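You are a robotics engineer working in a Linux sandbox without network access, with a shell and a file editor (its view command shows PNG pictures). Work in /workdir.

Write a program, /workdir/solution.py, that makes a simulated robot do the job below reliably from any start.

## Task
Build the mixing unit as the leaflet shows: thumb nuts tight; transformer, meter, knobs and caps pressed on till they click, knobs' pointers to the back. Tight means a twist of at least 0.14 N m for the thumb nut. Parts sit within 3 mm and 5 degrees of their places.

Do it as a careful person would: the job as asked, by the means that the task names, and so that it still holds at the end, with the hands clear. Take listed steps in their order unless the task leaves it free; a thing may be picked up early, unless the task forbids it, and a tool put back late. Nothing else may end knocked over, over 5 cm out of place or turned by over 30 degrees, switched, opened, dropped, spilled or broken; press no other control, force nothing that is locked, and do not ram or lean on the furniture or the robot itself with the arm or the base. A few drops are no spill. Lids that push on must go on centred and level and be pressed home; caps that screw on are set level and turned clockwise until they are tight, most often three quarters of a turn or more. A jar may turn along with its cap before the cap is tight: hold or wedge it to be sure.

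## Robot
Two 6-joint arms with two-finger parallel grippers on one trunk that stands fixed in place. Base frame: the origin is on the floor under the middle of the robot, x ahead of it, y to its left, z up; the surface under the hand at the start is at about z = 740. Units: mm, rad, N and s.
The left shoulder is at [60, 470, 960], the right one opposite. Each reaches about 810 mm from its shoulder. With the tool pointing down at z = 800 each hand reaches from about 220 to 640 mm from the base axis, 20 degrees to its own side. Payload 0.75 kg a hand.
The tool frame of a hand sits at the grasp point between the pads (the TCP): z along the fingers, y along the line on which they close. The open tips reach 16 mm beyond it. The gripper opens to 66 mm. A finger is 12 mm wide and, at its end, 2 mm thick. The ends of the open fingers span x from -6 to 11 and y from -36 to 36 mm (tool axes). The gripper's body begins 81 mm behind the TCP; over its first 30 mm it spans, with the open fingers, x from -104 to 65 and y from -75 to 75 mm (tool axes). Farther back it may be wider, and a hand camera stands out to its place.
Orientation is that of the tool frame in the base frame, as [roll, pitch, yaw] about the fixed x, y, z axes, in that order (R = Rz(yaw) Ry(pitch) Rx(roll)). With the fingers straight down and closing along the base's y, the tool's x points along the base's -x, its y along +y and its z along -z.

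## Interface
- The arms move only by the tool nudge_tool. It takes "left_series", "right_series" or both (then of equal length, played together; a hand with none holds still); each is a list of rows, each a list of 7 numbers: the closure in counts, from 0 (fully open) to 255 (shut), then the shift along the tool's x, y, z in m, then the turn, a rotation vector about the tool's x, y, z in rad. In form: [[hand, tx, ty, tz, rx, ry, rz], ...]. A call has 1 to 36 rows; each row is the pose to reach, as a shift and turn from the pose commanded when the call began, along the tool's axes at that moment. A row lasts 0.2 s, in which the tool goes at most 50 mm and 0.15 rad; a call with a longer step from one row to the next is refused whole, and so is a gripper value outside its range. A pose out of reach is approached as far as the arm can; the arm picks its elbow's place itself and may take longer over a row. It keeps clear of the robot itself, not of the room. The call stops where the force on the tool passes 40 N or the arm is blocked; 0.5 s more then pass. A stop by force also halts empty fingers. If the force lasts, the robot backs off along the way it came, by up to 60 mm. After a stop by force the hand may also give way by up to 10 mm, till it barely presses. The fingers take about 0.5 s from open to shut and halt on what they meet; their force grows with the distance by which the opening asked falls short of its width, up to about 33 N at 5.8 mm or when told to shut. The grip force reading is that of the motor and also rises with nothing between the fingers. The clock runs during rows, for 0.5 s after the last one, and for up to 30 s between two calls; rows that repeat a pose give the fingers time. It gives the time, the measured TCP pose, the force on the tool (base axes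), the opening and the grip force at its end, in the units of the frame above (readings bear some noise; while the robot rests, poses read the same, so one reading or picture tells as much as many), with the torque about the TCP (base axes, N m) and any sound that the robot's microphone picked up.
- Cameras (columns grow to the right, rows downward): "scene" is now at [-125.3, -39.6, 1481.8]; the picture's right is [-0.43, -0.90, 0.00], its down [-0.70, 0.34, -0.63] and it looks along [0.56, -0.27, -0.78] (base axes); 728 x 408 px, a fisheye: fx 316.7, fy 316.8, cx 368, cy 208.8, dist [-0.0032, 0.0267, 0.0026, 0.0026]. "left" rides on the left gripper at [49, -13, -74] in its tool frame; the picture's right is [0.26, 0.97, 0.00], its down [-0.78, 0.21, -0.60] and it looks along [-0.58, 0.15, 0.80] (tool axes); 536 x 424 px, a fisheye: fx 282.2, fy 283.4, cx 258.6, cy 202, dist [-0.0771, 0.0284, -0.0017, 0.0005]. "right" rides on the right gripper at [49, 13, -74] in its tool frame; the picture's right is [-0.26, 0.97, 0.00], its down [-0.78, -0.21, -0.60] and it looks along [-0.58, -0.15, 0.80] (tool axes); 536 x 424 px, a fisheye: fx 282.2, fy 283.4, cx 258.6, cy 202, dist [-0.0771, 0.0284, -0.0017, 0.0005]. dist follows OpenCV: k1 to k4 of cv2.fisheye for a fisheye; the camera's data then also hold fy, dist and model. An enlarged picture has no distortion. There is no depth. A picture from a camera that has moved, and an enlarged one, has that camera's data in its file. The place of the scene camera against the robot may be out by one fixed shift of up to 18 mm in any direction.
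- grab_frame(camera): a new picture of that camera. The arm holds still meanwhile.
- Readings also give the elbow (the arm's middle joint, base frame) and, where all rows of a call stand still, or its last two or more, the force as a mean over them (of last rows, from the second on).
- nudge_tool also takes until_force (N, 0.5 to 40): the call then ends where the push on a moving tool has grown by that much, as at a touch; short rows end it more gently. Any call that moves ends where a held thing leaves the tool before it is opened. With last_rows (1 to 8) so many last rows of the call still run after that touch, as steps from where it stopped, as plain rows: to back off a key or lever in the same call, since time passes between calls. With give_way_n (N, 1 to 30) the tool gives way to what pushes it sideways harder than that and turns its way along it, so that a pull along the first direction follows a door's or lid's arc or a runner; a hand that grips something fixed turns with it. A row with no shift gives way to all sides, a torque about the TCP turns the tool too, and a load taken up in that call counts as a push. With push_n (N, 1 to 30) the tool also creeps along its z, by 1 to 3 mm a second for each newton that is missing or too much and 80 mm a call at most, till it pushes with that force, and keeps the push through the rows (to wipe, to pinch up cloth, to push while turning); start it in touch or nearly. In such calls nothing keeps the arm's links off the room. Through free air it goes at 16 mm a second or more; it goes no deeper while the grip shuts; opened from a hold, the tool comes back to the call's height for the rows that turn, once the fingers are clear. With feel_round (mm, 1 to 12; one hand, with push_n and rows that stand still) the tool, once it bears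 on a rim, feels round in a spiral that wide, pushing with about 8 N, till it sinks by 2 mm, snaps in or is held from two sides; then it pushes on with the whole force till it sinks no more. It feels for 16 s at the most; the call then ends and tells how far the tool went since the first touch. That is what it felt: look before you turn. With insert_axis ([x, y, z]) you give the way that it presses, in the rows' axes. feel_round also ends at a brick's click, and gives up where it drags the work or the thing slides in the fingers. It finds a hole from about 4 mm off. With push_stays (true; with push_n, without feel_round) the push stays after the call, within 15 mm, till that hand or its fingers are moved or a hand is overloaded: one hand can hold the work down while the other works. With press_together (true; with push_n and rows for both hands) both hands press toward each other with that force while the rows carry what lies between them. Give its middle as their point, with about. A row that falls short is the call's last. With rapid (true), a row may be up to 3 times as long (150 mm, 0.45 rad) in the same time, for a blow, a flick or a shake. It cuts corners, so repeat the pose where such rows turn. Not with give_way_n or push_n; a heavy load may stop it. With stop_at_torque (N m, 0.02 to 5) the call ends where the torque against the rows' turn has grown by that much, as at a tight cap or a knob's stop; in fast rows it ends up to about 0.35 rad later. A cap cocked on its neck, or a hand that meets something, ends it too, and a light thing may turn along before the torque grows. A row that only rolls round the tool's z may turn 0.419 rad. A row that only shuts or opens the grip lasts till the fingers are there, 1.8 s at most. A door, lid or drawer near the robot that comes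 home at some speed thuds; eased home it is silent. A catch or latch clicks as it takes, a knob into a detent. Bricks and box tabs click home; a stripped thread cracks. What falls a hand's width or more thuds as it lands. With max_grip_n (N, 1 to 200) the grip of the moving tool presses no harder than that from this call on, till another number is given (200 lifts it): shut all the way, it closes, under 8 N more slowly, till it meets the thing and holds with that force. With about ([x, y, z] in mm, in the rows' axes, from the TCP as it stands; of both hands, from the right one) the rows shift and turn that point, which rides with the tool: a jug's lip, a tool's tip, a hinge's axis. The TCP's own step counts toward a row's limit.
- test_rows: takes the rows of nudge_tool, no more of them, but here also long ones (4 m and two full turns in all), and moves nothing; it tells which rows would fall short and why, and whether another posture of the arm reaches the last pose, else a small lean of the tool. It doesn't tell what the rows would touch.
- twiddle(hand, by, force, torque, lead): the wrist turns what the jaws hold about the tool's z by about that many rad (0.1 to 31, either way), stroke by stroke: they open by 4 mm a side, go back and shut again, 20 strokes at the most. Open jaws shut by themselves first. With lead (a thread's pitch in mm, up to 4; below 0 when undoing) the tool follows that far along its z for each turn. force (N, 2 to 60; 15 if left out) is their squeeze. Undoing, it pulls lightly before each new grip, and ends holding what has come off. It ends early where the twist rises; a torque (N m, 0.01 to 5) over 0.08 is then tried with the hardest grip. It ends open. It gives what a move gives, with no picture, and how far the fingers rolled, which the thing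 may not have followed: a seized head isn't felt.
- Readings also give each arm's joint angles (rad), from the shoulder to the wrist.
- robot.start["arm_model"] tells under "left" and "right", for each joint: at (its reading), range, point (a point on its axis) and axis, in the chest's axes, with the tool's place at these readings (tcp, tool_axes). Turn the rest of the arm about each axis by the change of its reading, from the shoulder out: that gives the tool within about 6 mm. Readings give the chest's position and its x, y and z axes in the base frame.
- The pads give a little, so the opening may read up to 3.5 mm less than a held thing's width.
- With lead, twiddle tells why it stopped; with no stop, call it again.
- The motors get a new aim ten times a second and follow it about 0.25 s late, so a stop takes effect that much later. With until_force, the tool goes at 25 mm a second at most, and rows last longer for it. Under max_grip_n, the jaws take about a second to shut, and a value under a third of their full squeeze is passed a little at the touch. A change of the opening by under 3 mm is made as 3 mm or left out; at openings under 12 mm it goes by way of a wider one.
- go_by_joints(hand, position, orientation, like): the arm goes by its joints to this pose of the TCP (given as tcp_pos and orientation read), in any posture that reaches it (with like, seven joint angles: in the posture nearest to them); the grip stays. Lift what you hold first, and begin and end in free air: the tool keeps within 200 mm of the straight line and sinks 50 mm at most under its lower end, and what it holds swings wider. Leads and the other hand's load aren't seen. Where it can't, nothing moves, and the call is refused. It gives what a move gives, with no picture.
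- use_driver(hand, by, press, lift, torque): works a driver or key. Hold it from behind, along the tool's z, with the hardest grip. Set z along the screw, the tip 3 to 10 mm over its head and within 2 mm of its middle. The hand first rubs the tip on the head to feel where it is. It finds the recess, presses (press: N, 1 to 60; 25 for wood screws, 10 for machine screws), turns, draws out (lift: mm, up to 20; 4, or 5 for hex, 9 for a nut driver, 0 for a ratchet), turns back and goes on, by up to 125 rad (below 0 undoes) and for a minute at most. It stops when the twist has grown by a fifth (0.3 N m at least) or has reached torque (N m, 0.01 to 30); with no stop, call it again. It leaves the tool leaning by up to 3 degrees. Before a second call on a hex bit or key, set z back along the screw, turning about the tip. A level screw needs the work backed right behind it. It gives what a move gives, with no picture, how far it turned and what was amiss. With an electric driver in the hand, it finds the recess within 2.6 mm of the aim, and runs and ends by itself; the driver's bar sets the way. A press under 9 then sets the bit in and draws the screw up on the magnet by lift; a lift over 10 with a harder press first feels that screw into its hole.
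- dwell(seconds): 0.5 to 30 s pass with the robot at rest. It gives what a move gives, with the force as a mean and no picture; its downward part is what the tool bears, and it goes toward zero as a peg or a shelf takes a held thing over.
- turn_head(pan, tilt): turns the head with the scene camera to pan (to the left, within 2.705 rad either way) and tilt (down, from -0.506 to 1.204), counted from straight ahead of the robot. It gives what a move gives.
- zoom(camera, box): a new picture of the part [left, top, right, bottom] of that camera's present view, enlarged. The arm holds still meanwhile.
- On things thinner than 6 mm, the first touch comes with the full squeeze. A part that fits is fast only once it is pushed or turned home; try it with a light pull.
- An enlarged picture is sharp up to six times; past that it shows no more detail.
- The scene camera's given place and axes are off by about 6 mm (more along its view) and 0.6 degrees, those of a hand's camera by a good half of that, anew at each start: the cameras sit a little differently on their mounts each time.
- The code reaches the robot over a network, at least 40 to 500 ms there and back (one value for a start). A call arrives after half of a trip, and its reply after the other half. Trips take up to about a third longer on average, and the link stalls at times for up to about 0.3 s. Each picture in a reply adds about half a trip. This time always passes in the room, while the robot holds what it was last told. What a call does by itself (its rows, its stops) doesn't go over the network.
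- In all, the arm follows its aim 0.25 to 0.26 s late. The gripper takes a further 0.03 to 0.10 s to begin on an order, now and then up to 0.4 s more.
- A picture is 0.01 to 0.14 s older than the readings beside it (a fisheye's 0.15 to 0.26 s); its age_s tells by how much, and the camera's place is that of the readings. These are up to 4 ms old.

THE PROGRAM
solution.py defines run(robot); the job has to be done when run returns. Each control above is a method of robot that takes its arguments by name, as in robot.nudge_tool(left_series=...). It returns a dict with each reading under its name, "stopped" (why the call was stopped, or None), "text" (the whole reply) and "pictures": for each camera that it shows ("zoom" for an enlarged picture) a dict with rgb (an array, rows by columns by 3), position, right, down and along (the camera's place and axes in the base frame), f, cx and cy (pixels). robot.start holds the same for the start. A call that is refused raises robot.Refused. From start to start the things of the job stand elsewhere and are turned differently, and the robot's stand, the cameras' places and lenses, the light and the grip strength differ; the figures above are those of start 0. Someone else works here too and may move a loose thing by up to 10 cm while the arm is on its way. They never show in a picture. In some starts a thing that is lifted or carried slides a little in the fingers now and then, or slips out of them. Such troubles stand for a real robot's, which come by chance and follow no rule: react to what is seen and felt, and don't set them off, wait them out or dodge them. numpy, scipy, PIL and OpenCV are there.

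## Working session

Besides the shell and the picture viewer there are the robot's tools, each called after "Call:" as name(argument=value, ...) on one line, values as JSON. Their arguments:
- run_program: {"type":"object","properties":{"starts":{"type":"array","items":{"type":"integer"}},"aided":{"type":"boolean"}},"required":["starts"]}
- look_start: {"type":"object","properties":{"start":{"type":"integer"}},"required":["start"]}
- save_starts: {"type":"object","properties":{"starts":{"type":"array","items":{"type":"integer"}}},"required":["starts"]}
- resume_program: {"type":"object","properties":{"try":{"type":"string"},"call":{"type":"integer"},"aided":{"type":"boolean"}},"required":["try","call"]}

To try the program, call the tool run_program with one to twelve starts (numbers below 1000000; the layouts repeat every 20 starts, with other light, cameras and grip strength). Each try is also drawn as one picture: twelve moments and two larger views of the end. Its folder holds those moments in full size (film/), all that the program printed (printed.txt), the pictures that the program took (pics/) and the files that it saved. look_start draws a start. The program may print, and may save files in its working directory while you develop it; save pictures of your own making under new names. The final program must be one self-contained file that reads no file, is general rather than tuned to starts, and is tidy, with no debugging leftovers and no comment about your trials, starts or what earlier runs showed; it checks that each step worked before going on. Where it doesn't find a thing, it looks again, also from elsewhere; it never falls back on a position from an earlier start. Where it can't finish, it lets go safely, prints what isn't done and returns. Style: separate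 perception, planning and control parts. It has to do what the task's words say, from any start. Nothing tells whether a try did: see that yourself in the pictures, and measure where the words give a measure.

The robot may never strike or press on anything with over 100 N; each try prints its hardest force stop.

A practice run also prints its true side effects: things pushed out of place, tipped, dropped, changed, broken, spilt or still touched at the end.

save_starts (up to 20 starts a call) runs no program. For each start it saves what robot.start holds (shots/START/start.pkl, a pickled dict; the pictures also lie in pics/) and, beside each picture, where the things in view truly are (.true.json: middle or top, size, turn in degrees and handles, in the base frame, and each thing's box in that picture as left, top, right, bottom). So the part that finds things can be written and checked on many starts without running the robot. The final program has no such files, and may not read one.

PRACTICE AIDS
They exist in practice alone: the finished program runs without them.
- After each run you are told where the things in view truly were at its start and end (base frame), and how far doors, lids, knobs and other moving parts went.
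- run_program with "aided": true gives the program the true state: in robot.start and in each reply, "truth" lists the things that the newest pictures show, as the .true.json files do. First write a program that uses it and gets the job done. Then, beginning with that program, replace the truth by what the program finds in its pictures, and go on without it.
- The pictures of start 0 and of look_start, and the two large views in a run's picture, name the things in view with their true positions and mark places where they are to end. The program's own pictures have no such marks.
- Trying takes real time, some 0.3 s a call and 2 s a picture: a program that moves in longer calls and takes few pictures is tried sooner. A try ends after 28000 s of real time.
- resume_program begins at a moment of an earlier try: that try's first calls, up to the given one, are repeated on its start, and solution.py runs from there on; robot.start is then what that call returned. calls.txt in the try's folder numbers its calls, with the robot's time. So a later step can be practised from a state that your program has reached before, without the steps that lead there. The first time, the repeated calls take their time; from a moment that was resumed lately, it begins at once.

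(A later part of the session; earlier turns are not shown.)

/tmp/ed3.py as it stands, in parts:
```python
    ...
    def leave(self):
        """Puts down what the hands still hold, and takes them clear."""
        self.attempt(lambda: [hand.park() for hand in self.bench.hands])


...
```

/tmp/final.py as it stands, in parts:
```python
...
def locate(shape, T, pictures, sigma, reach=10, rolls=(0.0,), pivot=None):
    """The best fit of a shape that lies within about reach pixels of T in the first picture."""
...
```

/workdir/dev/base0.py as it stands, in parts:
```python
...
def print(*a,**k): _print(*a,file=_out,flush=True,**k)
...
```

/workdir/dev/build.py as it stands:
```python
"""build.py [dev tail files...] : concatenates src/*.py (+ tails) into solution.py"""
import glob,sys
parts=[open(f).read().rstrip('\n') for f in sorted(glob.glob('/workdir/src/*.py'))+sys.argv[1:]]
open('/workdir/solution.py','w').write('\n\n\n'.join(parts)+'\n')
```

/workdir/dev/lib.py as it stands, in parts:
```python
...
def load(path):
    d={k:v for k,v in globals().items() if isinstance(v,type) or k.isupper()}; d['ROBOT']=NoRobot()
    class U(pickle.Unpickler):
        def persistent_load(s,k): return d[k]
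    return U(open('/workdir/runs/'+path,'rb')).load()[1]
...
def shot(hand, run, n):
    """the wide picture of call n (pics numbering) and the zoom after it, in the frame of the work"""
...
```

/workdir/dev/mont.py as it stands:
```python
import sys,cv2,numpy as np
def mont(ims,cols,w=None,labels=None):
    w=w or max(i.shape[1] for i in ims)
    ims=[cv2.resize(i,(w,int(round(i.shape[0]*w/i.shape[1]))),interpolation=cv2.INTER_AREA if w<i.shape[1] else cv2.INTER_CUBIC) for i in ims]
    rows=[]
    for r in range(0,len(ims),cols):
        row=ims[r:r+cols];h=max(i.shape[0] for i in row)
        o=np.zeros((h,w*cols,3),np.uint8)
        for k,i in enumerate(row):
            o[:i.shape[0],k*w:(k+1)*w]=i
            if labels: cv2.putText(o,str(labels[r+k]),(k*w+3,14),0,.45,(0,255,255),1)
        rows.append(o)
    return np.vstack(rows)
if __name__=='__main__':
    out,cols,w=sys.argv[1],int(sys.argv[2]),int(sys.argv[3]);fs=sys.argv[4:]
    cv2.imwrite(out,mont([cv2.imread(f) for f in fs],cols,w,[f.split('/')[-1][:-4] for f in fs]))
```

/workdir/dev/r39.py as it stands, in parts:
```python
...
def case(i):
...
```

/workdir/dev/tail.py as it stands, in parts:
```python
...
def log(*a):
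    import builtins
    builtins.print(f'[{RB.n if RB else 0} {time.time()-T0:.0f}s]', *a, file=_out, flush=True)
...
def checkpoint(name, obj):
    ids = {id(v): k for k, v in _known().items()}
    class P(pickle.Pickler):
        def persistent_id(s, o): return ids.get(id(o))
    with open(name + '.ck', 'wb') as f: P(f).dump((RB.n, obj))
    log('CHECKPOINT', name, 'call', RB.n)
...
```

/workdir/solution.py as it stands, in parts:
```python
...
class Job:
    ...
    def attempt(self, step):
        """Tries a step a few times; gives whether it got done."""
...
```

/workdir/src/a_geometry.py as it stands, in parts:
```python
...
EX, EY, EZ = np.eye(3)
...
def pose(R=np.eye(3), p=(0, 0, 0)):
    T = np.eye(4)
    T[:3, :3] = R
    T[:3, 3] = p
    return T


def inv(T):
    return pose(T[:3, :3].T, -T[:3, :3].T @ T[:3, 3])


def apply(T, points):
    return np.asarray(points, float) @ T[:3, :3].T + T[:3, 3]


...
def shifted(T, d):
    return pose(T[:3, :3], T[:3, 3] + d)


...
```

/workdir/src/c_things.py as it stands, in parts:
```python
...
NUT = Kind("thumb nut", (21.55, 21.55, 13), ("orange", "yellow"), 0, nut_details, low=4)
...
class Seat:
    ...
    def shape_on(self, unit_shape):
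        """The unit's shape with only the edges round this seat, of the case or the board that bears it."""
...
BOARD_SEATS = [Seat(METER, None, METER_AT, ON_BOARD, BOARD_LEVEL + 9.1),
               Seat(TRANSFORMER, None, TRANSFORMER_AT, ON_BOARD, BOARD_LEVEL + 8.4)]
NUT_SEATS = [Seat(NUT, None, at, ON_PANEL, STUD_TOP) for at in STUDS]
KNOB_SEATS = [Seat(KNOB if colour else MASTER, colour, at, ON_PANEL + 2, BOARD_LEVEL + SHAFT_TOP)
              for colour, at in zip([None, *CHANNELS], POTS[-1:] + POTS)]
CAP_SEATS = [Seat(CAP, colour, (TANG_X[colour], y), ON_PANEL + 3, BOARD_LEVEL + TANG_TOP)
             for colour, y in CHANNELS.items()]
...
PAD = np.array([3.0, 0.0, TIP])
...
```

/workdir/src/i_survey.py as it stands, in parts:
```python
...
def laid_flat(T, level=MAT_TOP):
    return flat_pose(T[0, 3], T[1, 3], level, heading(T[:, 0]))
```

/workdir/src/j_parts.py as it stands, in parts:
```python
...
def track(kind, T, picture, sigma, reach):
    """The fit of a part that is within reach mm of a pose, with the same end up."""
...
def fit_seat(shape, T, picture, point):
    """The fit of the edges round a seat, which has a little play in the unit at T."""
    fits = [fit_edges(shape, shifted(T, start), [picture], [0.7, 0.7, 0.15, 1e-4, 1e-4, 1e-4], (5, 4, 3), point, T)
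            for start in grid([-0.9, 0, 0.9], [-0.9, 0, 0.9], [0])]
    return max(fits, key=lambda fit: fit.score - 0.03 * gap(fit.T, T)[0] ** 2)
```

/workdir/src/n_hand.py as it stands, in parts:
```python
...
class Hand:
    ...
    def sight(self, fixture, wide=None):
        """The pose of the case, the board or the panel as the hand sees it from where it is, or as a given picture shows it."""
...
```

```bash
cd /workdir && cp solution.py backup/final_059.py && cat > dev/e27.py <<'E'
def carry_out(job, first):
    steps = job.steps()
    for k in range(first, 7):
        log('STEP', k, steps[k][0])
        if not job.attempt(steps[k][1]):
            print(f"Not done: {steps[k][0]}")
            break
        checkpoint(f's{k}', job)
    job.leave()
    log('END', k)
E
python3 dev/build.py dev/tail.py dev/e27.py; grep -n "ENTERED =\|^SEARCH\|STUD_TOP\b.*=\|ON_PANEL.*=" src/*.py | head; grep -n "def sink" -A22 src/h_control.py; grep -n "def dip" -A14 src/h_control.py;  grep -n "def work_down" -A22 src/h_control.py; grep -n "class Seat" -A22 src/c_things.py
```

```text
src/c_things.py:22:BOARD_LEVEL, PEG_TOP, PANEL_LEVEL, STUD_TOP = 11.3, 17.0, 43.0, 55.0
src/c_things.py:47:        s.cylinder(x, y, PANEL_LEVEL, STUD_TOP - 1, 4.9, edges="ts")
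src/c_things.py:219:ON_BOARD, ON_PANEL = BOARD_LEVEL + BOARD_THICKNESS, PANEL_LEVEL + PANEL_THICKNESS
src/n_hand.py:5:SEARCH = [(0, 0), (0, 0), (0.9, 0), (-0.9, 0), (0, 0.9), (0, -0.9), (0, 0), (1.1, 1.1), (-1.1, -1.1), (1.1, -1.1),
src/n_hand.py:10:ENTERED = 1.2
161:    def sink(self, depth):
162-        """Goes straight down from where it is, as far as it can."""
163-        return self.glide(shifted(self.tool, -depth * EZ), 4.0, free=False)
164-
165-    def work_down(self, shift, radii):
166-        """Makes a shift with a small circling, which frees what catches on an edge."""
167-        T, shares = self.tool, np.linspace(0, 1, 22)[1:]
168-        circling = [rz(4 * np.pi * s) @ EX * (*radii, 0) * min(1, 5 * (1 - s)) for s in shares]
169-        path = [shifted(T, round_about + shift * min(1, 1.5 * s)) for s, round_about in zip(shares, circling)]
170-        return self.follow([self.calibration.joints_for(P) for P in path], free=False)
171-
172-    def press(self, T, force):
173-        """Goes down to a true pose just below, bears on with about so many N, and eases off."""
174-        q = self.calibration.joints_for(T)
175-        give = self.give(q, PAD, -force * EZ)
176-        way = np.tanh((q - self.calibration.joints_for(shifted(T, EZ * 5))) / 0.002)
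177-        aims = [q - self.lag(q, way) + share * give for share in (0, 0.25, 0.5, 0.75, 1, 1, 1, 0.5)]
178-        return self.send([self.linkage.forward(aim) for aim in [*aims, q - self.lag(q, 0)]])
179-
180-    def spin(self, T, centre, angle, shift=np.zeros(3), pace=0.38):
181-        """Turns the hand from a true pose, clockwise about the upright through a point, and shifts it on the way."""
182-        shares = np.linspace(0, 1, int(abs(angle) / pace) + 2)[1:]
183-        path = [self.calibration.joints_for(shifted(turned(T, rz(-angle * s), centre), shift * s)) for s in shares]
150:    def dipped(self, q, depth):
151-        """The joints after the shoulder alone has lowered the tool; no other move is as true to its line."""
152-        return q - np.eye(6)[1] * depth / self.jacobian(q, PAD)[2, 1]
153-
154-    def before_dip(self, T, depth):
155-        return self.calibration.true_pose(self.dipped(self.calibration.joints_for(T), -depth))
156-
157:    def dip(self, depth):
158-        q = self.joints
159-        return self.follow([self.dipped(q, d) for d in np.linspace(0, depth, int(abs(depth) / 2.5) + 2)[1:]], free=False)
160-
161-    def sink(self, depth):
162-        """Goes straight down from where it is, as far as it can."""
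163-        return self.glide(shifted(self.tool, -depth * EZ), 4.0, free=False)
164-
165-    def work_down(self, shift, radii):
166-        """Makes a shift with a small circling, which frees what catches on an edge."""
167-        T, shares = self.tool, np.linspace(0, 1, 22)[1:]
168-        circling = [rz(4 * np.pi * s) @ EX * (*radii, 0) * min(1, 5 * (1 - s)) for s in shares]
169-        path = [shifted(T, round_about + shift * min(1, 1.5 * s)) for s, round_about in zip(shares, circling)]
170-        return self.follow([self.calibration.joints_for(P) for P in path], free=False)
171-
165:    def work_down(self, shift, radii):
166-        """Makes a shift with a small circling, which frees what catches on an edge."""
167-        T, shares = self.tool, np.linspace(0, 1, 22)[1:]
168-        circling = [rz(4 * np.pi * s) @ EX * (*radii, 0) * min(1, 5 * (1 - s)) for s in shares]
169-        path = [shifted(T, round_about + shift * min(1, 1.5 * s)) for s, round_about in zip(shares, circling)]
170-        return self.follow([self.calibration.joints_for(P) for P in path], free=False)
171-
172-    def press(self, T, force):
173-        """Goes down to a true pose just below, bears on with about so many N, and eases off."""
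174-        q = self.calibration.joints_for(T)
175-        give = self.give(q, PAD, -force * EZ)
176-        way = np.tanh((q - self.calibration.joints_for(shifted(T, EZ * 5))) / 0.002)
177-        aims = [q - self.lag(q, way) + share * give for share in (0, 0.25, 0.5, 0.75, 1, 1, 1, 0.5)]
178-        return self.send([self.linkage.forward(aim) for aim in [*aims, q - self.lag(q, 0)]])
179-
180-    def spin(self, T, centre, angle, shift=np.zeros(3), pace=0.38):
181-        """Turns the hand from a true pose, clockwise about the upright through a point, and shifts it on the way."""
182-        shares = np.linspace(0, 1, int(abs(angle) / pace) + 2)[1:]
183-        path = [self.calibration.joints_for(shifted(turned(T, rz(-angle * s), centre), shift * s)) for s in shares]
184-        return self.follow(path, free=False, rapid=True)
185-
186-    def twist(self, T):
187-        """Turns the hand on to a true pose; gives the torque against that in N m."""
222:class Seat:
223-    """The place of a part on the unit. The part meets it entry mm higher up."""
224-
225-    def __init__(self, kind, colour, at, level, top):
226-        self.kind, self.colour = kind, colour
227-        self.place = pose(p=(*at, level))
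228-        self.entry = top - level
229-        self.name = f"{colour} {kind.name}" if colour else kind.name
230-
231-    def takes(self, part):
232-        return part.kind is self.kind and self.colour in (None, part.colour)
233-
234-    def shape_on(self, unit_shape):
235-        """The unit's shape with only the edges round this seat, of the case or the board that bears it."""
236-        bearer = Shape(0.7)
237-        bearer.add(*((case_shape(0.7), (0, 0, 0)) if self.kind is NUT else (board_shape(0.7), (0, 0, BOARD_LEVEL))))
238-        away = np.abs(bearer.rows[:, :2] - self.place[:2, 3])
239-        bearer.rows[(away > self.kind.size[:2] / 2 + 4).any(1), 10] *= 0.2
240-        s = copy.copy(unit_shape)
241-        s.step = bearer.step
242-        s.rows = bearer.rows[(away < 45).all(1) & (bearer.rows[:, 2] > min(self.place[2, 3], ON_PANEL) + 0.3)]
243-        return s
244-
```

Call:
run_program(starts=[504], aided=true)

```text
start 504: the program ran to its end; ended at 940 s after 563 calls; force stops 0; side effects: none; picture: runs/060_start504/film.png
truly, at the start (base frame, mm): circuit board middle [534.0, 57.0, 771.0], turned -90.0 degrees; mixing unit panel middle [529.0, -548.0, 766.0], turned -90.0 degrees; copper transformer middle [270.0, 151.0, 751.0], turned -92.0 degrees; level meter middle [366.0, 105.0, 760.0], turned 146.0 degrees; gain knob middle [389.0, -488.0, 756.0], turned 165.0 degrees; fader cap middle [330.0, -649.0, 755.0], turned -131.0 degrees; thumb nut middle [330.0, 59.0, 754.0], turned -138.0 degrees; gain knob middle [297.0, -440.0, 756.0], turned -124.0 degrees; fader cap middle [408.0, -582.0, 755.0], turned -73.0 degrees; thumb nut middle [454.0, 186.0, 754.0], turned 95.0 degrees; gain knob middle [389.0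, -676.0, 756.0], turned 4.0 degrees; fader cap middle [337.0, -517.0, 755.0], turned 12.0 degrees; thumb nut middle [335.0, 181.0, 754.0], turned 110.0 degrees; gain knob middle [404.0, -638.0, 756.0], turned -17.0 degrees; fader cap middle [297.0, -493.0, 755.0], turned -61.0 degrees; thumb nut middle [300.0, -30.0, 754.0], turned 0.0 degrees
truly, at the end (base frame, mm): circuit board middle [440.0, -247.0, 783.0], turned -89.0 degrees; mixing unit panel middle [441.0, -246.0, 809.0], turned -89.0 degrees; copper transformer middle [498.0, -220.0, 774.0], turned -70.0 degrees; level meter middle [469.0, -320.0, 779.0], turned -90.0 degrees; gain knob middle [389.0, -488.0, 756.0], turned 165.0 degrees; fader cap middle [330.0, -649.0, 755.0], turned -131.0 degrees; thumb nut middle [330.0, 59.0, 754.0], turned -138.0 degrees; gain knob middle [297.0, -440.0, 756.0], turned -124.0 degrees; fader cap middle [408.0, -582.0, 755.0], turned -73.0 degrees; thumb nut middle [454.0, 186.0, 754.0], turned 95.0 degrees; gain knob middle [389.0, -676.0, 756.0], turned 4.0 degrees; fader cap middle [337.0, -517.0, 755.0], turned 12.0 degrees; thumb nut middle [335.0, 181.0, 754.0], turned 110.0 degrees; gain knob middle [404.0, -638.0, 756.0], turned -17.0 degrees; fader cap middle [297.0, -493.0, 755.0], turned -61.0 degrees; thumb nut middle [516.0, -129.0, 801.0], turned -82.0 degrees
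truly, parts that move: teal mailer front wall turns from 90 (shut) to 0 (open) degrees: 0 at the start, 0 to 0 on the way, 0 at the end
```

```bash
cd /workdir && sed -n 150,217p src/c_things.py; grep -a -A60 "STEP 6" runs/060_start504/out.txt | grep -a -v "settle\|parts \[" | cut -c1-190
```

```text
        spins = np.arange(0, period, 5 * DEG if is_round else np.pi) if period else [0]
        flips = np.arange(0, 360, 180 if is_round else 90) * DEG
        self.turns = np.array([[turned(np.eye(4), rx(flip) @ rz(spin), self.middle) for spin in spins] for flip in flips])
        self.skin = self.shape.edge_points(EX * 1e3)[::2]

    def resting_turns(self):
        """How the plain body may lie on a level top, up to a turn about the upright."""
        turns = [np.eye(3), rx(np.pi / 2)] + [ry(np.pi / 2)] * (not self.is_round)
        return turns + [R @ rx(np.pi) for R in turns] * (self.low > 0)


def nut_details(s, diameter, top):
    s.cylinder(0, 0, 3.9, top, diameter)
    s.cylinder(0, 0, 0, 3.9, 14.4)
    for z, facing in ((top, EZ), (0, -EZ)):
        s.circle(0, 0, z, 5.5, facing=facing)
        s.mark(grid([-4, 4], [-4, 0, 4], [z]), z * EZ, facing)


def transformer_details(s, diameter, top):
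    s.cylinder(0, 0, 1.5, top - 1, diameter, edges="ts", weight=0.6)
    s.circle(0, 0, 1.5, diameter, facing=EZ, weight=0.4)
    s.circle(0, 0, 1.5, diameter, facing=-0.25 * EZ, inward=1.0, weight=0.6)
    s.cylinder(0, 0, top - 1, top, diameter - 2, edges="t")
    s.cylinder(0, 0, 0, 1.5, diameter - 2.5, edges="")
    s.circle(0, 0, 0, diameter - 2.5, facing=-EZ)


def knob_details(s, diameter, top):
    r = diameter / 2
    s.cylinder(0, 0, 0, top - 1, diameter)
    s.cylinder(0, 0, top - 1, top, diameter - 2, edges="t", weight=0.7)
    s.circle(0, 0, 0, 6.7, facing=-EZ)
    s.rectangle((r - 1) / 2, 0, top + 0.3, r - 1, 2.2, facing=EZ, weight=2.0)
    pointer, stripe = grid(np.linspace(2, r - 2.5, 4), [0], [top]), grid([r], [0], np.linspace(5, 13, 3))
    for side in (1, -1):
        s.line((r + 0.2, side * 1.1, 2), (r + 0.2, side * 1.1, top - 2), facing=EX)
        s.mark(pointer, pointer + side * 2.5 * EY, EZ)
        s.mark(stripe, stripe @ rz(side * 3 / r), EX)


def cap_details(s, length, top):
    s.box(0, 0, 0, 9.8, length, 15, edges="sb")
    s.rectangle(0, 0, 9.8, length, 15, weight=0.6)
    s.box(0, 0, 9.8, top - 0.3, length - 0.3, 14.5, edges="ts")
    s.rectangle(0, 0, top + 0.2, 2.1, 13, facing=EZ, weight=2.0)
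    s.rectangle(0, 0, 0, 7.2, 3.5, facing=-EZ, weight=0.5)
    stripe = grid([0], np.linspace(-5, 5, 4), [top])
    for side in (1, -1):
        s.mark(stripe, stripe + side * 3 * EX, EZ)


def meter_details(s, depth, top):
    s.box(0, 0, 0.3, top - 0.4, depth, 31.4, edges="sb")
    s.rectangle(0, 0, top - 0.4, depth, 31.4, weight=0.5)
    s.rectangle(2, 0, top + 0.1, 16.6, 28.9, facing=EZ, weight=2.0)
    across = np.linspace(-12, 12, 12)
    s.mark(grid([8], across, [top]), grid([-9.2], across, [top]), EZ)


NUT = Kind("thumb nut", (21.55, 21.55, 13), ("orange", "yellow"), 0, nut_details, low=4)
TRANSFORMER = Kind("transformer", (21.85, 21.85, 24), ("orange", "yellow"), 0, transformer_details)
METER = Kind("meter", (23.4, 31.4, 33.8), ("black", "orange", "yellow"), 2 * np.pi, meter_details, is_round=False)
MASTER = Kind("master knob", (27.8, 27.8, 17), ("black",), 2 * np.pi, knob_details)
KNOB = Kind("gain knob", (19.85, 19.85, 17), tuple(CHANNELS), 2 * np.pi, knob_details)
CAP = Kind("fader cap", (21.6, 15, 15), tuple(CHANNELS), np.pi, cap_details, is_round=False)
KINDS = (NUT, TRANSFORMER, METER, MASTER, KNOB, CAP)

[393 522s] STEP 6 thumb nut
[393 522s] case needs 0 [-1. -0. -0.]
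[393 522s] case needs 0 [-0. -1. -0.]
[393 522s] fit thumb nut 0.22 12
[399 526s]     track 0.91 [ 0.14 -0.07 -0.11  1.96  6.2   3.33]
[402 527s]     at grip [0.23 0.44 0.32 1.24 2.64 2.34]
[407 530s]     hold 0.97 [ -0.18   0.02  -0.07 -11.17   0.96   2.38] 19.4 27.9
[407 530s] withheld
[412 534s]     hold 0.97 [-0.21 -0.01  0.06  0.69 -4.49 -0.1 ] 19.4 28.0
[412 534s] withheld
[412 534s]     sight case [0.91] 122 [ 1.29  2.08  0.17 -2.7  -5.13 -0.12]
[412 534s]     seat 0.87 60 [-0.02 -0.71  0.01] [0.09 0.04 0.15]
[420 538s]       withheld -0.32 [ 0.28 -0.05]
[421 540s]    dip (0, 0) sunk 3.79 [-0.58 -0.81  5.71 -0.51  9.16 -3.41] [-0.7, -0.7, -1.1]
[422 542s]    sunk [-0.68 -0.6   4.61 -0.53  9.2  -5.44]
[424 543s]     hold 0.96 [ 0.08  0.01  0.06 -1.27 -5.54  0.33] 19.4 28.0
[424 543s] withheld
[427 545s]     sight case [0.83] 219 [ 0.19 -1.47  0.02 -3.5  -7.3   1.48]
[428 545s]    mounted thumb nut [0.92, 0.92, 0.93] [-1.46 -0.07  5.1   1.36  8.32 -0.02] [([523.0, -133.0, 806.0], [799.0, 812.0], -38.0, 0)]
[443 566s]    stroke 0.93 [ 0.59 -0.52 -0.23] 5.6 [-0.01, -0.18, 0.04] 20.5
[443 566s]    not tight 0.0 [0.0] 20.5
[453 585s]    stroke 0.87 [-1.84  1.51 -0.71] 5.5 [-0.03, -0.01, 0.06] 20.5
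[453 585s]    not tight 0.0 [0.0] 20.5
[464 606s]    stroke 0.92 [-1.86  1.59 -1.23] 5.6 [0.04, -0.16, 0.02] 19.4
[464 606s]    not tight 0.0 [0.0] 19.4
[478 631s]    stroke 0.92 [-3.    1.77 -2.54] 5.5 [-0.01, -0.08, 0.05] 19.4
[478 631s]    not tight 0.0 [0.0] 19.4
[490 654s]    stroke 0.91 [-3.11  1.74 -2.66] 5.5 [0.12, -0.01, 0.01] 19.4
[490 654s]    not tight 0.0 [0.0] 19.4
```

```bash
cd /workdir && cat dev/lib.py | head -60; P=runs/059_start504/pics; ls $P | grep -E "^6(5|6|7).*png" | tr '\n' ' '; python3 dev/mont.py /tmp/r103.png 3 520 $P/465_zoom.png $P/560_zoom.png $P/657_zoom.png $P/472_zoom.png $P/571_zoom.png $P/675_zoom.png; sed -n 400,432p runs/059_start504/calls.txt | tr '\n' ';'
```

```text
import pickle,sys,os,time,json
sys.path.insert(0,"/workdir/dev")
import glob
for _f in sorted(glob.glob('/workdir/src/*.py')):
    exec(compile(open(_f).read(),_f,'exec'))
np.set_printoptions(precision=2,suppress=True,linewidth=170)
from mont import mont
def camof(p):
    R=np.c_[p['right'],p['down'],p['along']];u,_,v=np.linalg.svd(R);return pose(u@v,p['position'])
def overlay(p,items,scale=1,box=None):
    im=cv2.resize(np.ascontiguousarray(p.rgb[...,::-1]),None,fx=scale,fy=scale,interpolation=cv2.INTER_CUBIC)
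    for k,(shape,T) in enumerate(items):
        o=Outline(shape,T,p,3000)
        for u in (o.pixels+.5)*scale-.5: cv2.circle(im,(int(u[0]*16),int(u[1]*16)),10,[(255,0,255),(0,255,255),(255,255,0)][k%3],-1,cv2.LINE_AA,4)
    return im
def paramfit(build,par,free,obs,iters=6,reach=(6,4,3,3,3,3)):
    """obs: list of [T,[pictures]] ; joint fit of the shape's numbers and the poses"""
    par=dict(par)
    for it in range(iters):
        S=build(par);Ss=[build({**par,k:par[k]+1e-3}) for k in free];n=len(free)
        H=np.eye(n+6*len(obs))*1e-3;b=np.zeros(len(H));sc=[]
        for i,(T,pics) in enumerate(obs):
            for p in pics:
                o=Outline(S,T,p,3000)
                if not len(o.index): continue
                o.find_edges(reach[it]);e,w=o.misfit(T,max(1.6,reach[it]*.7));eye=apply(inv(T),p.camera[:3,3]);sc.append(w.mean())
                Jp=np.stack([((p.project(apply(T,s.edge_points(eye)[o.index]))-o.pixels)*o.normals).sum(1)*1e3 if len(s.rows)==len(S.rows) else 0*e for s in Ss],1)
                J=np.c_[Jp,o.jacobian(T,T[:3,3])];ix=np.r_[:n,n+6*i:n+6*i+6]
                H[np.ix_(ix,ix)]+=J.T@(J*w[:,None]);b[ix]+=J.T@(w*e)
        H[:n,:n]+=np.eye(n)*.5
        d=np.linalg.solve(H,b)
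        for k,v in zip(free,d): par[k]+=v
        for i,ob in enumerate(obs):
            s=d[n+6*i:n+6*i+6];ob[0]=shifted(turned(ob[0],rot(s[3:]),ob[0][:3,3]),s[:3])
    sg=np.sqrt(np.diag(np.linalg.inv(H)))[:n]*.5
    print(' '.join(f'{k}={par[k]:.2f}({s:.2f})' for k,s in zip(free,sg)));print('scores',np.array(sc))
    return par
def unplain(d): return Picture(d,d['camera'])

SC = np.array([1, 1, 1, 1e3, 1e3, 1e3])
def log(*a): print(*a)
def snap(*a): pass
class NoRobot:
    class Refused(Exception): pass
def load(path):
    d={k:v for k,v in globals().items() if isinstance(v,type) or k.isupper()}; d['ROBOT']=NoRobot()
    class U(pickle.Unpickler):
        def persistent_load(s,k): return d[k]
    return U(open('/workdir/runs/'+path,'rb')).load()[1]
def lean(T): return round(angle_between(T[:3,2],-EZ)/DEG)
def shot(hand, run, n):
    """the wide picture of call n (pics numbering) and the zoom after it, in the frame of the work"""
    from PIL import Image
    out=[]
    for k,name in ((n,hand.name),(n+1,'zoom')):
        f=f'/workdir/runs/{run}/pics/{k:03d}_{name}'
        if not os.path.exists(f+'.json'): continue
        d=json.load(open(f+'.json')); d['rgb']=np.asarray(Image.open(f+'.png').convert('RGB'))
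        if not out:
            hand.arm.read=given_pose(d)@inv(hand.camera.given_mount); hand.camera.correction=hand.arm.tool@hand.camera.mount@inv(given_pose(d)); hand.camera.blockers=[(hand_shape(20),hand.arm.tool,1.0)]
650_right.png 651_right.png 652_zoom.png 656_right.png 657_zoom.png 674_right.png 675_zoom.png 678_right.png 679_zoom.png 400 668.4 s zoom;401 670.0 s nudge_tool;402 671.4 s nudge_tool;403 674.0 s nudge_tool;404 674.0 s grab_frame;405 674.1 s zoom;406 676.4 s nudge_tool;407 677.5 s go_by_joints;408 682.1 s nudge_tool;409 683.5 s nudge_tool;410 683.5 s grab_frame;411 683.6 s grab_frame;412 683.7 s zoom;413 685.5 s nudge_tool;414 686.9 s nudge_tool;415 688.3 s nudge_tool;416 690.1 s nudge_tool;417 690.1 s grab_frame;418 690.2 s grab_frame;419 690.3 s zoom;420 691.2 s go_by_joints;421 694.2 s nudge_tool;422 696.0 s nudge_tool;423 696.0 s grab_frame;424 696.1 s grab_frame;425 696.2 s zoom;426 698.0 s nudge_tool;427 699.4 s nudge_tool;428 700.7 s nudge_tool;429 702.1 s nudge_tool;430 703.5 s nudge_tool;431 703.5 s grab_frame;432 703.6 s zoom;
```

View /tmp/r103.png

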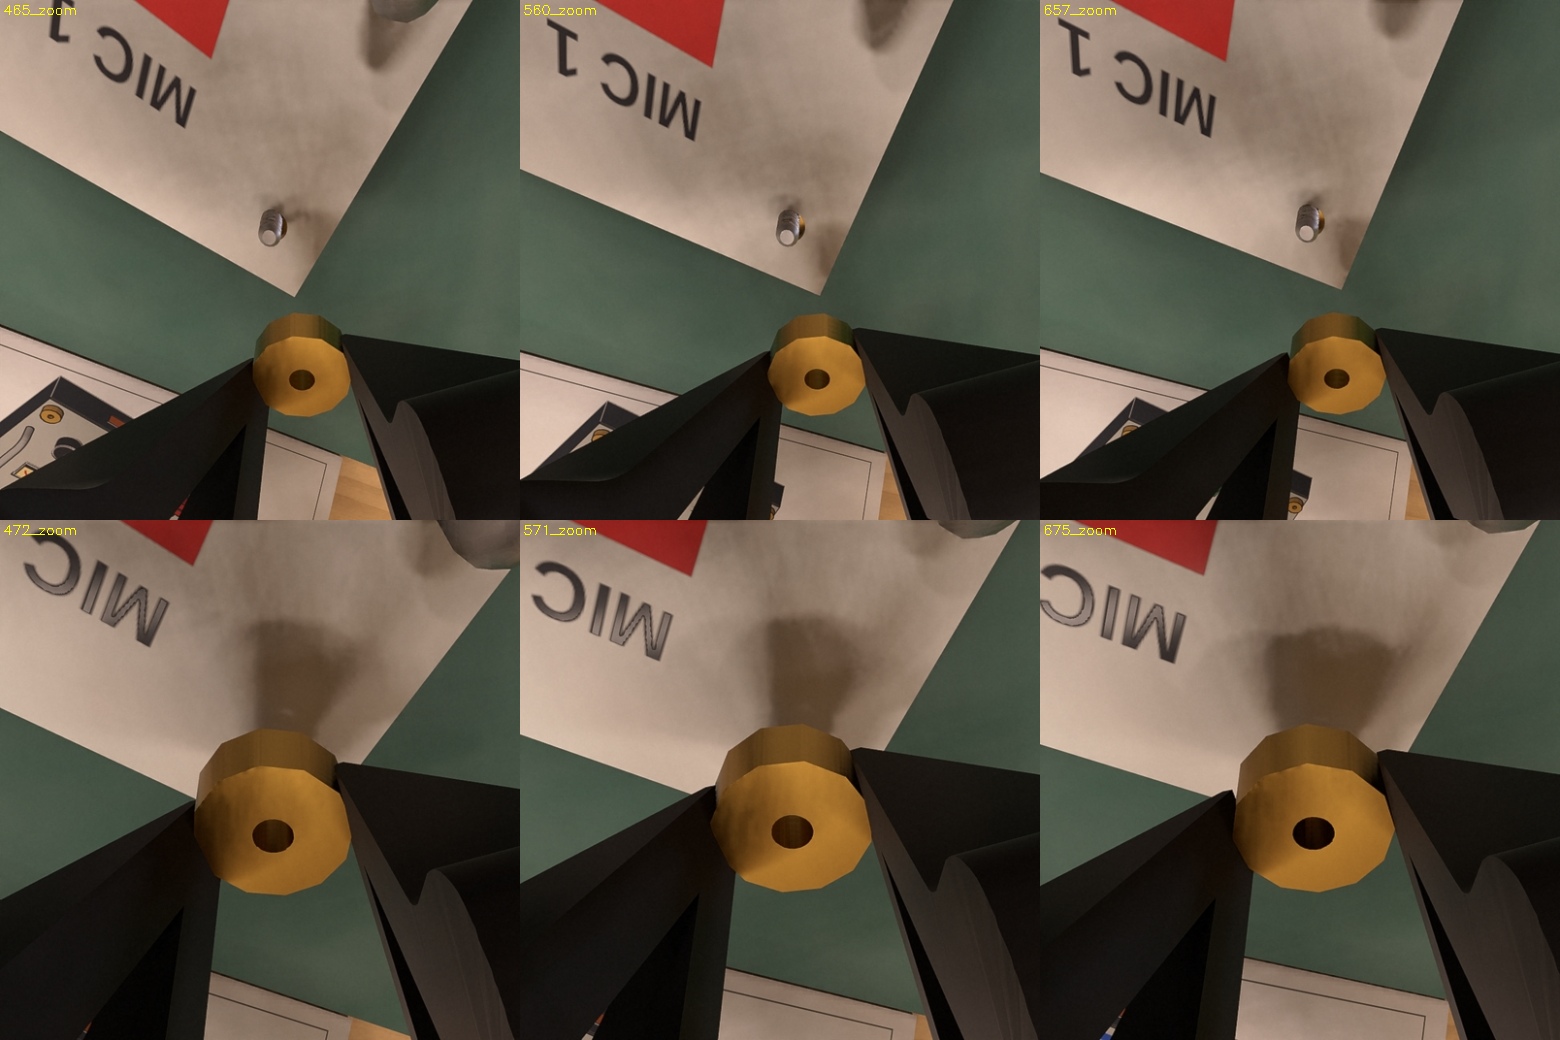

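```bash
cd /workdir && sed -n 60,80p dev/lib.py; cat > /tmp/m1.py <<'E'
exec(open('/workdir/dev/lib.py').read())
job=load('060_start504/s5.ck'); hand=job.hand; case=job.case
seat=NUT_SEATS[0]; print(seat.entry, seat.place[:3,3], case.T[:3,3])
import inspect
for a,b in ((464,471),(559,570),(656,674)):
  hold=None
  for n in (a,b):
    ps=shot(hand,'059_start504',n)
    wide,close=ps
    tool=hand.arm.tool
    # nut
    best=None
    T0=(tool@hold) if hold is not None else pose(p=apply(tool,PAD)-EZ*9)
    for dz in (-6,-3,0,3,6):
      for dx in (-4,0,4):
        f=track(NUT,shifted(T0,(dx,0,dz)),close,[3,3,3,.03,.03,.2],4)
        if best is None or f.score>best.score: best=f
    hold=inv(tool)@best.T
    wide.blockers=wide.blockers+[(NUT.shape,best.T,1.5)]
    fit=max((locate(case.shape,case.T,[wide],[6,6,2,.012,.012,.04],r,ro) for r,ro in((12,(0,)),(50,(0,.06,-.06)))),key=lambda f:f.score)
    case.T=laid_flat(fit.T)
    S=fit.T@seat.place
    print(n,'nut',round(best.score,2),'hold',hold[:3,3],'case',round(fit.score,2),fit.count,'seat',S[:3,3],'nut-seat',best.T[:3,3]-S[:3,3])
E
python3 /tmp/m1.py
```

```text
            hand.arm.read=given_pose(d)@inv(hand.camera.given_mount); hand.camera.correction=hand.arm.tool@hand.camera.mount@inv(given_pose(d)); hand.camera.blockers=[(hand_shape(20),hand.arm.tool,1.0)]
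        out.append(hand.camera._picture(d))
    return out
class Replay:
    """hands out the pictures of a run in order"""
    Refused=NoRobot.Refused
    def __init__(s,run,first=1):
        from PIL import Image
        s.start=pickle.load(open('/workdir/shots/1/start.pkl','rb')); s.files=[f for f in sorted(glob.glob(f'/workdir/runs/{run}/pics/*.json'),key=lambda f:int(f.split('/')[-1].split('_')[0])) if int(f.split('/')[-1].split('_')[0])>=first and 'true' not in f]
    def next(s,name):
        from PIL import Image
        f=s.files.pop(0); assert f.endswith(name+'.json'),f
        d=json.load(open(f)); d['rgb']=np.asarray(Image.open(f[:-4]+'png').convert('RGB')); return {'pictures':{name:d}}
    def grab_frame(s,camera): return s.next(camera)
    def zoom(s,camera,box): return s.next('zoom')
_maps={}
def picno(run,call):
    if run not in _maps:
        calls=[int(l.split()[0]) for l in open(f'/workdir/runs/{run}/calls.txt') if l.split()[-1] in ('grab_frame','zoom')]
        pics=sorted({int(f.split('/')[-1].split('_')[0]) for f in glob.glob(f'/workdir/runs/{run}/pics/*.png')}-{0})
        _maps[run]=dict(zip(calls[::-1],pics[::-1]))
9.5 [ 77.  117.   45.5] [ 443.64 -246.56  748.  ]
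464 nut 0.97 hold [ 6.11  0.15 23.54] case 0.92 92 seat [ 522.25 -130.53  797.31] nut-seat [14.82 16.01 18.59]
471 nut 0.97 hold [ 5.85  0.07 24.03] case 0.99 103 seat [ 523.99 -129.73  793.22] nut-seat [-2.76 -1.13 10.83]
559 nut 0.97 hold [ 4.42 -0.01 23.4 ] case 0.92 94 seat [ 522.45 -130.46  797.38] nut-seat [18.75 14.01 15.45]
570 nut 0.96 hold [ 4.35  0.03 23.55] case 0.99 120 seat [ 524.09 -129.63  793.54] nut-seat [-2.85 -1.3  10.84]
656 nut 0.97 hold [ 4.95 -0.01 23.82] case 0.91 93 seat [ 522.27 -130.58  796.93] nut-seat [19.64 13.65 16.17]
674 nut 0.96 hold [ 4.92  0.02 23.71] case 0.99 118 seat [ 523.69 -129.82  793.79] nut-seat [-1.61 -1.2   8.04]
```

```bash
cd /workdir && cat > /tmp/m2.py <<'E'
import glob,re,numpy as np
num=lambda s:[float(x) for x in re.findall(r'-?\d+\.?\d*(?:e-?\d+)?',s)]
rows=[]
for f in sorted(glob.glob('/workdir/runs/0[45]*/out.txt')):
    L=open(f,errors='replace').read().split('\n')
    cur=None;sight=None
    for l in L:
        b=l.split('] ',1)[-1].strip()
        if b.startswith('fit '): kind=b[4:].rsplit(' ',2)[0]; cur=None
        if b.startswith('sight case'): sight=num(b.rsplit('[',1)[1])
        if b.startswith('seat '): 
            d=num(b.split('[')[1]); cur=dict(run=f.split('/')[-2],call=l.split()[0][1:],kind=kind,z=sight[2],dz=d[2],score=float(b.split()[1]),dips=0)
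        if cur and b.startswith('dip '): cur['dips']+=1
        if cur and b.startswith('sunk ['): cur['sunk']=num(b)[2]
        if cur and b.startswith('mounted'):
            cur['m']=num(b.split('] [')[1])[2]; cur['z2']=sight[2]; cur['ms']=max(num(b.split('[')[1])); rows.append(cur);cur=None
N=[r for r in rows if 'nut' in r['kind'] and 'sunk' in r]
print(len(rows),len(N))
for k in ('z','dz','sunk','m','z2','dips'): print(k,np.percentile([r[k] for r in N],[0,2,10,50,90,98,100]).round(2))
print('aim z',np.percentile([r['z']+r['dz'] for r in N],[0,2,10,50,90,98,100]).round(2))
for r in sorted(N,key=lambda r:-(r['z']+r['dz']))[:8]: print(r)
print([r for r in N if r['ms']<.6])
O=[r for r in rows if 'nut' not in r['kind']]
print('others aim z',np.percentile([r['z']+r['dz'] for r in O],[0,2,10,50,90,98,100]).round(2))
E
python3 /tmp/m2.py; grep -n "def fit_seat" -A16 src/*.py | cut -d- -f3- ; grep -n "def laid_flat" -A8 src/*.py | cut -d- -f3-; grep -n "^def locate" -A30 src/*.py | cut -d- -f3-
```

```text
851 222
z [-1.11 -0.91 -0.63 -0.01  0.72  1.89  2.8 ]
dz [-0.03 -0.02 -0.02  0.    0.02  0.02  0.03]
sunk [2.62 3.2  3.74 4.64 5.6  6.27 6.9 ]
m [2.59 3.11 3.67 4.84 5.48 6.1  7.61]
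z2 [-1.67 -1.11 -0.73 -0.19  0.59  1.06  1.71]
dips [1. 1. 1. 1. 1. 3. 5.]
aim z [-1.11 -0.91 -0.63  0.    0.71  1.88  2.8 ]
{'run': '056_start307', 'call': '335', 'kind': 'thumb nut', 'z': 2.8, 'dz': -0.0, 'score': 0.53, 'dips': 1, 'sunk': 2.62, 'm': 4.71, 'z2': 0.61, 'ms': 0.92}
{'run': '043_start226', 'call': '709', 'kind': 'thumb nut', 'z': 2.37, 'dz': -0.03, 'score': 0.74, 'dips': 1, 'sunk': 6.9, 'm': 5.5, 'z2': -0.65, 'ms': 0.94}
{'run': '055_start213', 'call': '433', 'kind': 'thumb nut', 'z': 2.3, 'dz': -0.02, 'score': 0.89, 'dips': 2, 'sunk': 4.15, 'm': 5.47, 'z2': 0.05, 'ms': 0.93}
{'run': '056_start302', 'call': '428', 'kind': 'thumb nut', 'z': 2.22, 'dz': -0.0, 'score': 0.76, 'dips': 1, 'sunk': 4.12, 'm': 5.41, 'z2': 0.04, 'ms': 0.95}
{'run': '055_start291', 'call': '385', 'kind': 'thumb nut', 'z': 2.11, 'dz': -0.02, 'score': 0.88, 'dips': 1, 'sunk': 6.64, 'm': 5.39, 'z2': -0.7, 'ms': 0.93}
{'run': '045_start225', 'call': '501', 'kind': 'thumb nut', 'z': 1.58, 'dz': 0.01, 'score': 0.88, 'dips': 1, 'sunk': 3.97, 'm': 5.13, 'z2': -0.74, 'ms': 0.94}
{'run': '058_start415', 'call': '807', 'kind': 'thumb nut', 'z': 1.45, 'dz': 0.0, 'score': 0.72, 'dips': 1, 'sunk': 5.51, 'm': 4.32, 'z2': 0.79, 'ms': 0.96}
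{'run': '045_start242', 'call': '418', 'kind': 'thumb nut', 'z': 1.43, 'dz': -0.0, 'score': 0.74, 'dips': 3, 'sunk': 4.25, 'm': 5.24, 'z2': -0.15, 'ms': 0.95}
[]
others aim z [-1.32 -1.15 -0.88 -0.26  0.54  1.05  1.62]
src/j_parts.py:300:def fit_seat(shape, T, picture, point):
    """The fit of the edges round a seat, which has a little play in the unit at T."""
    fits = [fit_edges(shape, shifted(T, start), [picture], [0.7, 0.7, 0.15, 1e-4, 1e-4, 1e-4], (5, 4, 3), point, T)
            for start in grid([-0.9, 0, 0.9], [-0.9, 0, 0.9], [0])]
    return max(fits, key=lambda fit: fit.score - 0.03 * gap(fit.T, T)[0] ** 2)
src/i_survey.py:152:def laid_flat(T, level=MAT_TOP):
    return flat_pose(T[0, 3], T[1, 3], level, heading(T[:, 0]))


src/d_vision.py:239:def locate(shape, T, pictures, sigma, reach=10, rolls=(0.0,), pivot=None):
    """The best fit of a shape that lies within about reach pixels of T in the first picture."""
    first = pictures[0]
    view = unit(T[:3, 3] - first.camera[:3, 3])
    fits = [fit_edges(shape, start, [first], sigma, (7, 4, 3), pivot, T, most=300) for roll in rolls
            for start in slide_to_edges(shape, turned(T, rot(view * roll), T[:3, 3]), first, reach, keep=2)]
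    return fit_edges(shape, max(fits, key=lambda f: f.score).T, pictures, sigma, (6, 4, 3), pivot, T)


def distinct(poses, keep, shift, turn):
    """The first poses that differ from each other by more than this shift or this turn."""
    kept = []
    for T in poses:
        if len(kept) < keep and all((np.array(gap(T, other)) > (shift, turn)).any() for other in kept):
            kept.append(T)
    return kept


def rectangles_in(picture, plane, size, span, keep=4, cell=3.0, apart=15.0):
    """Poses in the plane of a given pose, so far apart, at which a rectangle of this size has edges along all of its sides."""
    n = int(span / cell)
    steps = np.arange(-n, n + 1) * cell
    plan = apply(plane, grid(steps, steps, [0])).reshape(len(steps), len(steps), 3)
    pixels = picture.project(plan)
    view = np.sqrt(picture.sample(pixels) + 10).astype(np.float32)
    valid = picture.inside(pixels)[..., None]
    gx, gy = (cv2.Sobel(view, cv2.CV_32F, i, 1 - i) * valid for i in (1, 0))
    tensor = np.dstack([(gx * gx).sum(2), 2 * (gx * gy).sum(2), (gy * gy).sum(2)])
    a, b = (int(round(side / cell / 2)) for side in size)
    found = []
    for yaw in np.arange(-np.pi / 2, np.pi / 2, min(2.0 / max(a, b), 3 * DEG)):
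```

```bash
cd /workdir && cat > /tmp/m3.py <<'E'
exec(open('/workdir/dev/lib.py').read())
import re
num=lambda s:[float(x) for x in re.findall(r'-?\d+\.?\d*(?:e-?\d+)?',s)]
seats={3:BOARD_SEATS[0],4:BOARD_SEATS[1]}
for k,s in enumerate(NUT_SEATS+KNOB_SEATS+CAP_SEATS): seats[6+k]=s
rows=[]
for f in sorted(glob.glob('/workdir/runs/0[45]*/out.txt')):
    cur=None;k=None
    for l in open(f,errors='replace'):
        b=l.split('] ',1)[-1].strip()
        if b.startswith('STEP'): k=int(b.split()[1])
        if k not in seats: continue
        p=seats[k].place[:3,3]+EZ*seats[k].entry
        if b.startswith('sight case'):
            d=np.array(num(b.rsplit('[',1)[1])); rise=d[2]+np.cross(d[3:]/1e3,p)[2]
        if b.startswith('seat '): cur=dict(run=f.split('/')[-2],k=k,kind=seats[k].kind.name,rise=round(rise,2),dips=0)
        if cur and b.startswith('dip '): cur['dips']+=1
        if cur and b.startswith('mounted'): cur['rise2']=round(rise,2); rows.append(cur); cur=None
for kind in sorted({r['kind'] for r in rows}):
    R=[r for r in rows if r['kind']==kind]
    print(kind,len(R),'aim',np.percentile([r['rise'] for r in R],[0,2,10,50,90,98,100]).round(1),'after',np.percentile([r['rise2'] for r in R],[0,2,10,50,90,98,100]).round(1))
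for r in sorted(rows,key=lambda r:-abs(r['rise']))[:12]: print(r)
job=load('060_start504/s5.ck'); hand=job.hand; case=job.case; seat=NUT_SEATS[0]; shape=seat.shape_on(case.shape); hold=None
for a in (464,559,656):
    wide,close=shot(hand,'059_start504',a); tool=hand.arm.tool
    best=max((track(NUT,shifted(pose(p=apply(tool,PAD)-EZ*9),(dx,0,dz)),close,[3,3,3,.03,.03,.2],4) for dz in (-6,-3,0,3,6) for dx in (-4,0,4)),key=lambda f:f.score)
    for p in (wide,close): p.blockers=p.blockers+[(NUT.shape,best.T,1.5)]
    point=apply(case.T@seat.place,EZ*seat.entry)
    fit=locate(case.shape,case.T,[wide],[6,6,2,.012,.012,.04],12)
    for lim in (9,1):
        T=fit.T; rise=apply(T@seat.place,EZ*seat.entry)[2]-point[2]; ray=point-close.camera[:3,3]
        T=shifted(T,ray/ray[2]*(np.clip(rise,-lim,lim)-rise))
        f=fit_seat(shape,T,close,point)
        print(a,lim,round(rise,2),round(f.score,2),(f.T@seat.place)[:3,3])
    case.T=laid_flat(fit.T)
E
python3 /tmp/m3.py
```

```text
fader cap 212 aim [-2.6 -2.1 -1.6 -1.  -0.5 -0.   0.4] after [-2.6 -2.4 -1.6 -1.  -0.4 -0.1  0.1]
gain knob 213 aim [-1.2 -0.9 -0.7 -0.1  0.4  0.8  1.5] after [-1.6 -0.9 -0.6 -0.1  0.4  0.7  1.1]
master knob 55 aim [-1.5 -1.4 -0.9 -0.3  0.4  0.6  0.9] after [-1.7 -1.5 -1.3 -0.6  0.2  0.6  0.8]
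meter 73 aim [-0.6 -0.4 -0.3  0.2  0.7  1.   1.6] after [-0.6 -0.5 -0.3  0.   0.5  0.7  0.8]
thumb nut 222 aim [-1.7 -1.1 -0.5  0.2  1.2  3.   4.4] after [-2.  -0.9 -0.5  0.2  1.3  2.   2.5]
transformer 76 aim [-1.  -0.8 -0.6 -0.   0.5  0.9  1.2] after [-0.8 -0.7 -0.3  0.1  0.5  1.   1.1]
{'run': '056_start307', 'k': 6, 'kind': 'thumb nut', 'rise': np.float64(4.36), 'dips': 1, 'rise2': np.float64(1.3)}
{'run': '045_start245', 'k': 8, 'kind': 'thumb nut', 'rise': np.float64(3.23), 'dips': 1, 'rise2': np.float64(1.52)}
{'run': '055_start291', 'k': 6, 'kind': 'thumb nut', 'rise': np.float64(3.15), 'dips': 1, 'rise2': np.float64(-0.75)}
{'run': '043_start226', 'k': 8, 'kind': 'thumb nut', 'rise': np.float64(3.1), 'dips': 1, 'rise2': np.float64(-0.38)}
{'run': '055_start213', 'k': 6, 'kind': 'thumb nut', 'rise': np.float64(3.07), 'dips': 2, 'rise2': np.float64(-0.06)}
{'run': '056_start302', 'k': 6, 'kind': 'thumb nut', 'rise': np.float64(2.82), 'dips': 1, 'rise2': np.float64(-0.58)}
{'run': '056_start302', 'k': 15, 'kind': 'fader cap', 'rise': np.float64(-2.62), 'dips': 1, 'rise2': np.float64(-2.39)}
{'run': '056_start303', 'k': 15, 'kind': 'fader cap', 'rise': np.float64(-2.35), 'dips': 1, 'rise2': np.float64(-2.52)}
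{'run': '045_start225', 'k': 6, 'kind': 'thumb nut', 'rise': np.float64(2.27), 'dips': 1, 'rise2': np.float64(-0.29)}
{'run': '055_start231', 'k': 15, 'kind': 'fader cap', 'rise': np.float64(-2.23), 'dips': 1, 'rise2': np.float64(-1.91)}
{'run': '042_start209', 'k': 15, 'kind': 'fader cap', 'rise': np.float64(-2.15), 'dips': 1, 'rise2': np.float64(-0.95)}
{'run': '056_start309', 'k': 15, 'kind': 'fader cap', 'rise': np.float64(-2.13), 'dips': 1, 'rise2': np.float64(-1.93)}
464 9 3.81 0.91 [ 521.98 -130.69  797.28]
464 1 3.81 0.93 [ 523.01 -130.39  794.5 ]
559 9 3.9 0.91 [ 522.17 -130.62  797.38]
559 1 3.9 0.92 [ 523.18 -130.41  794.5 ]
656 9 3.47 0.89 [ 522.24 -130.55  796.96]
656 1 3.47 0.89 [ 523.18 -130.38  794.51]
```

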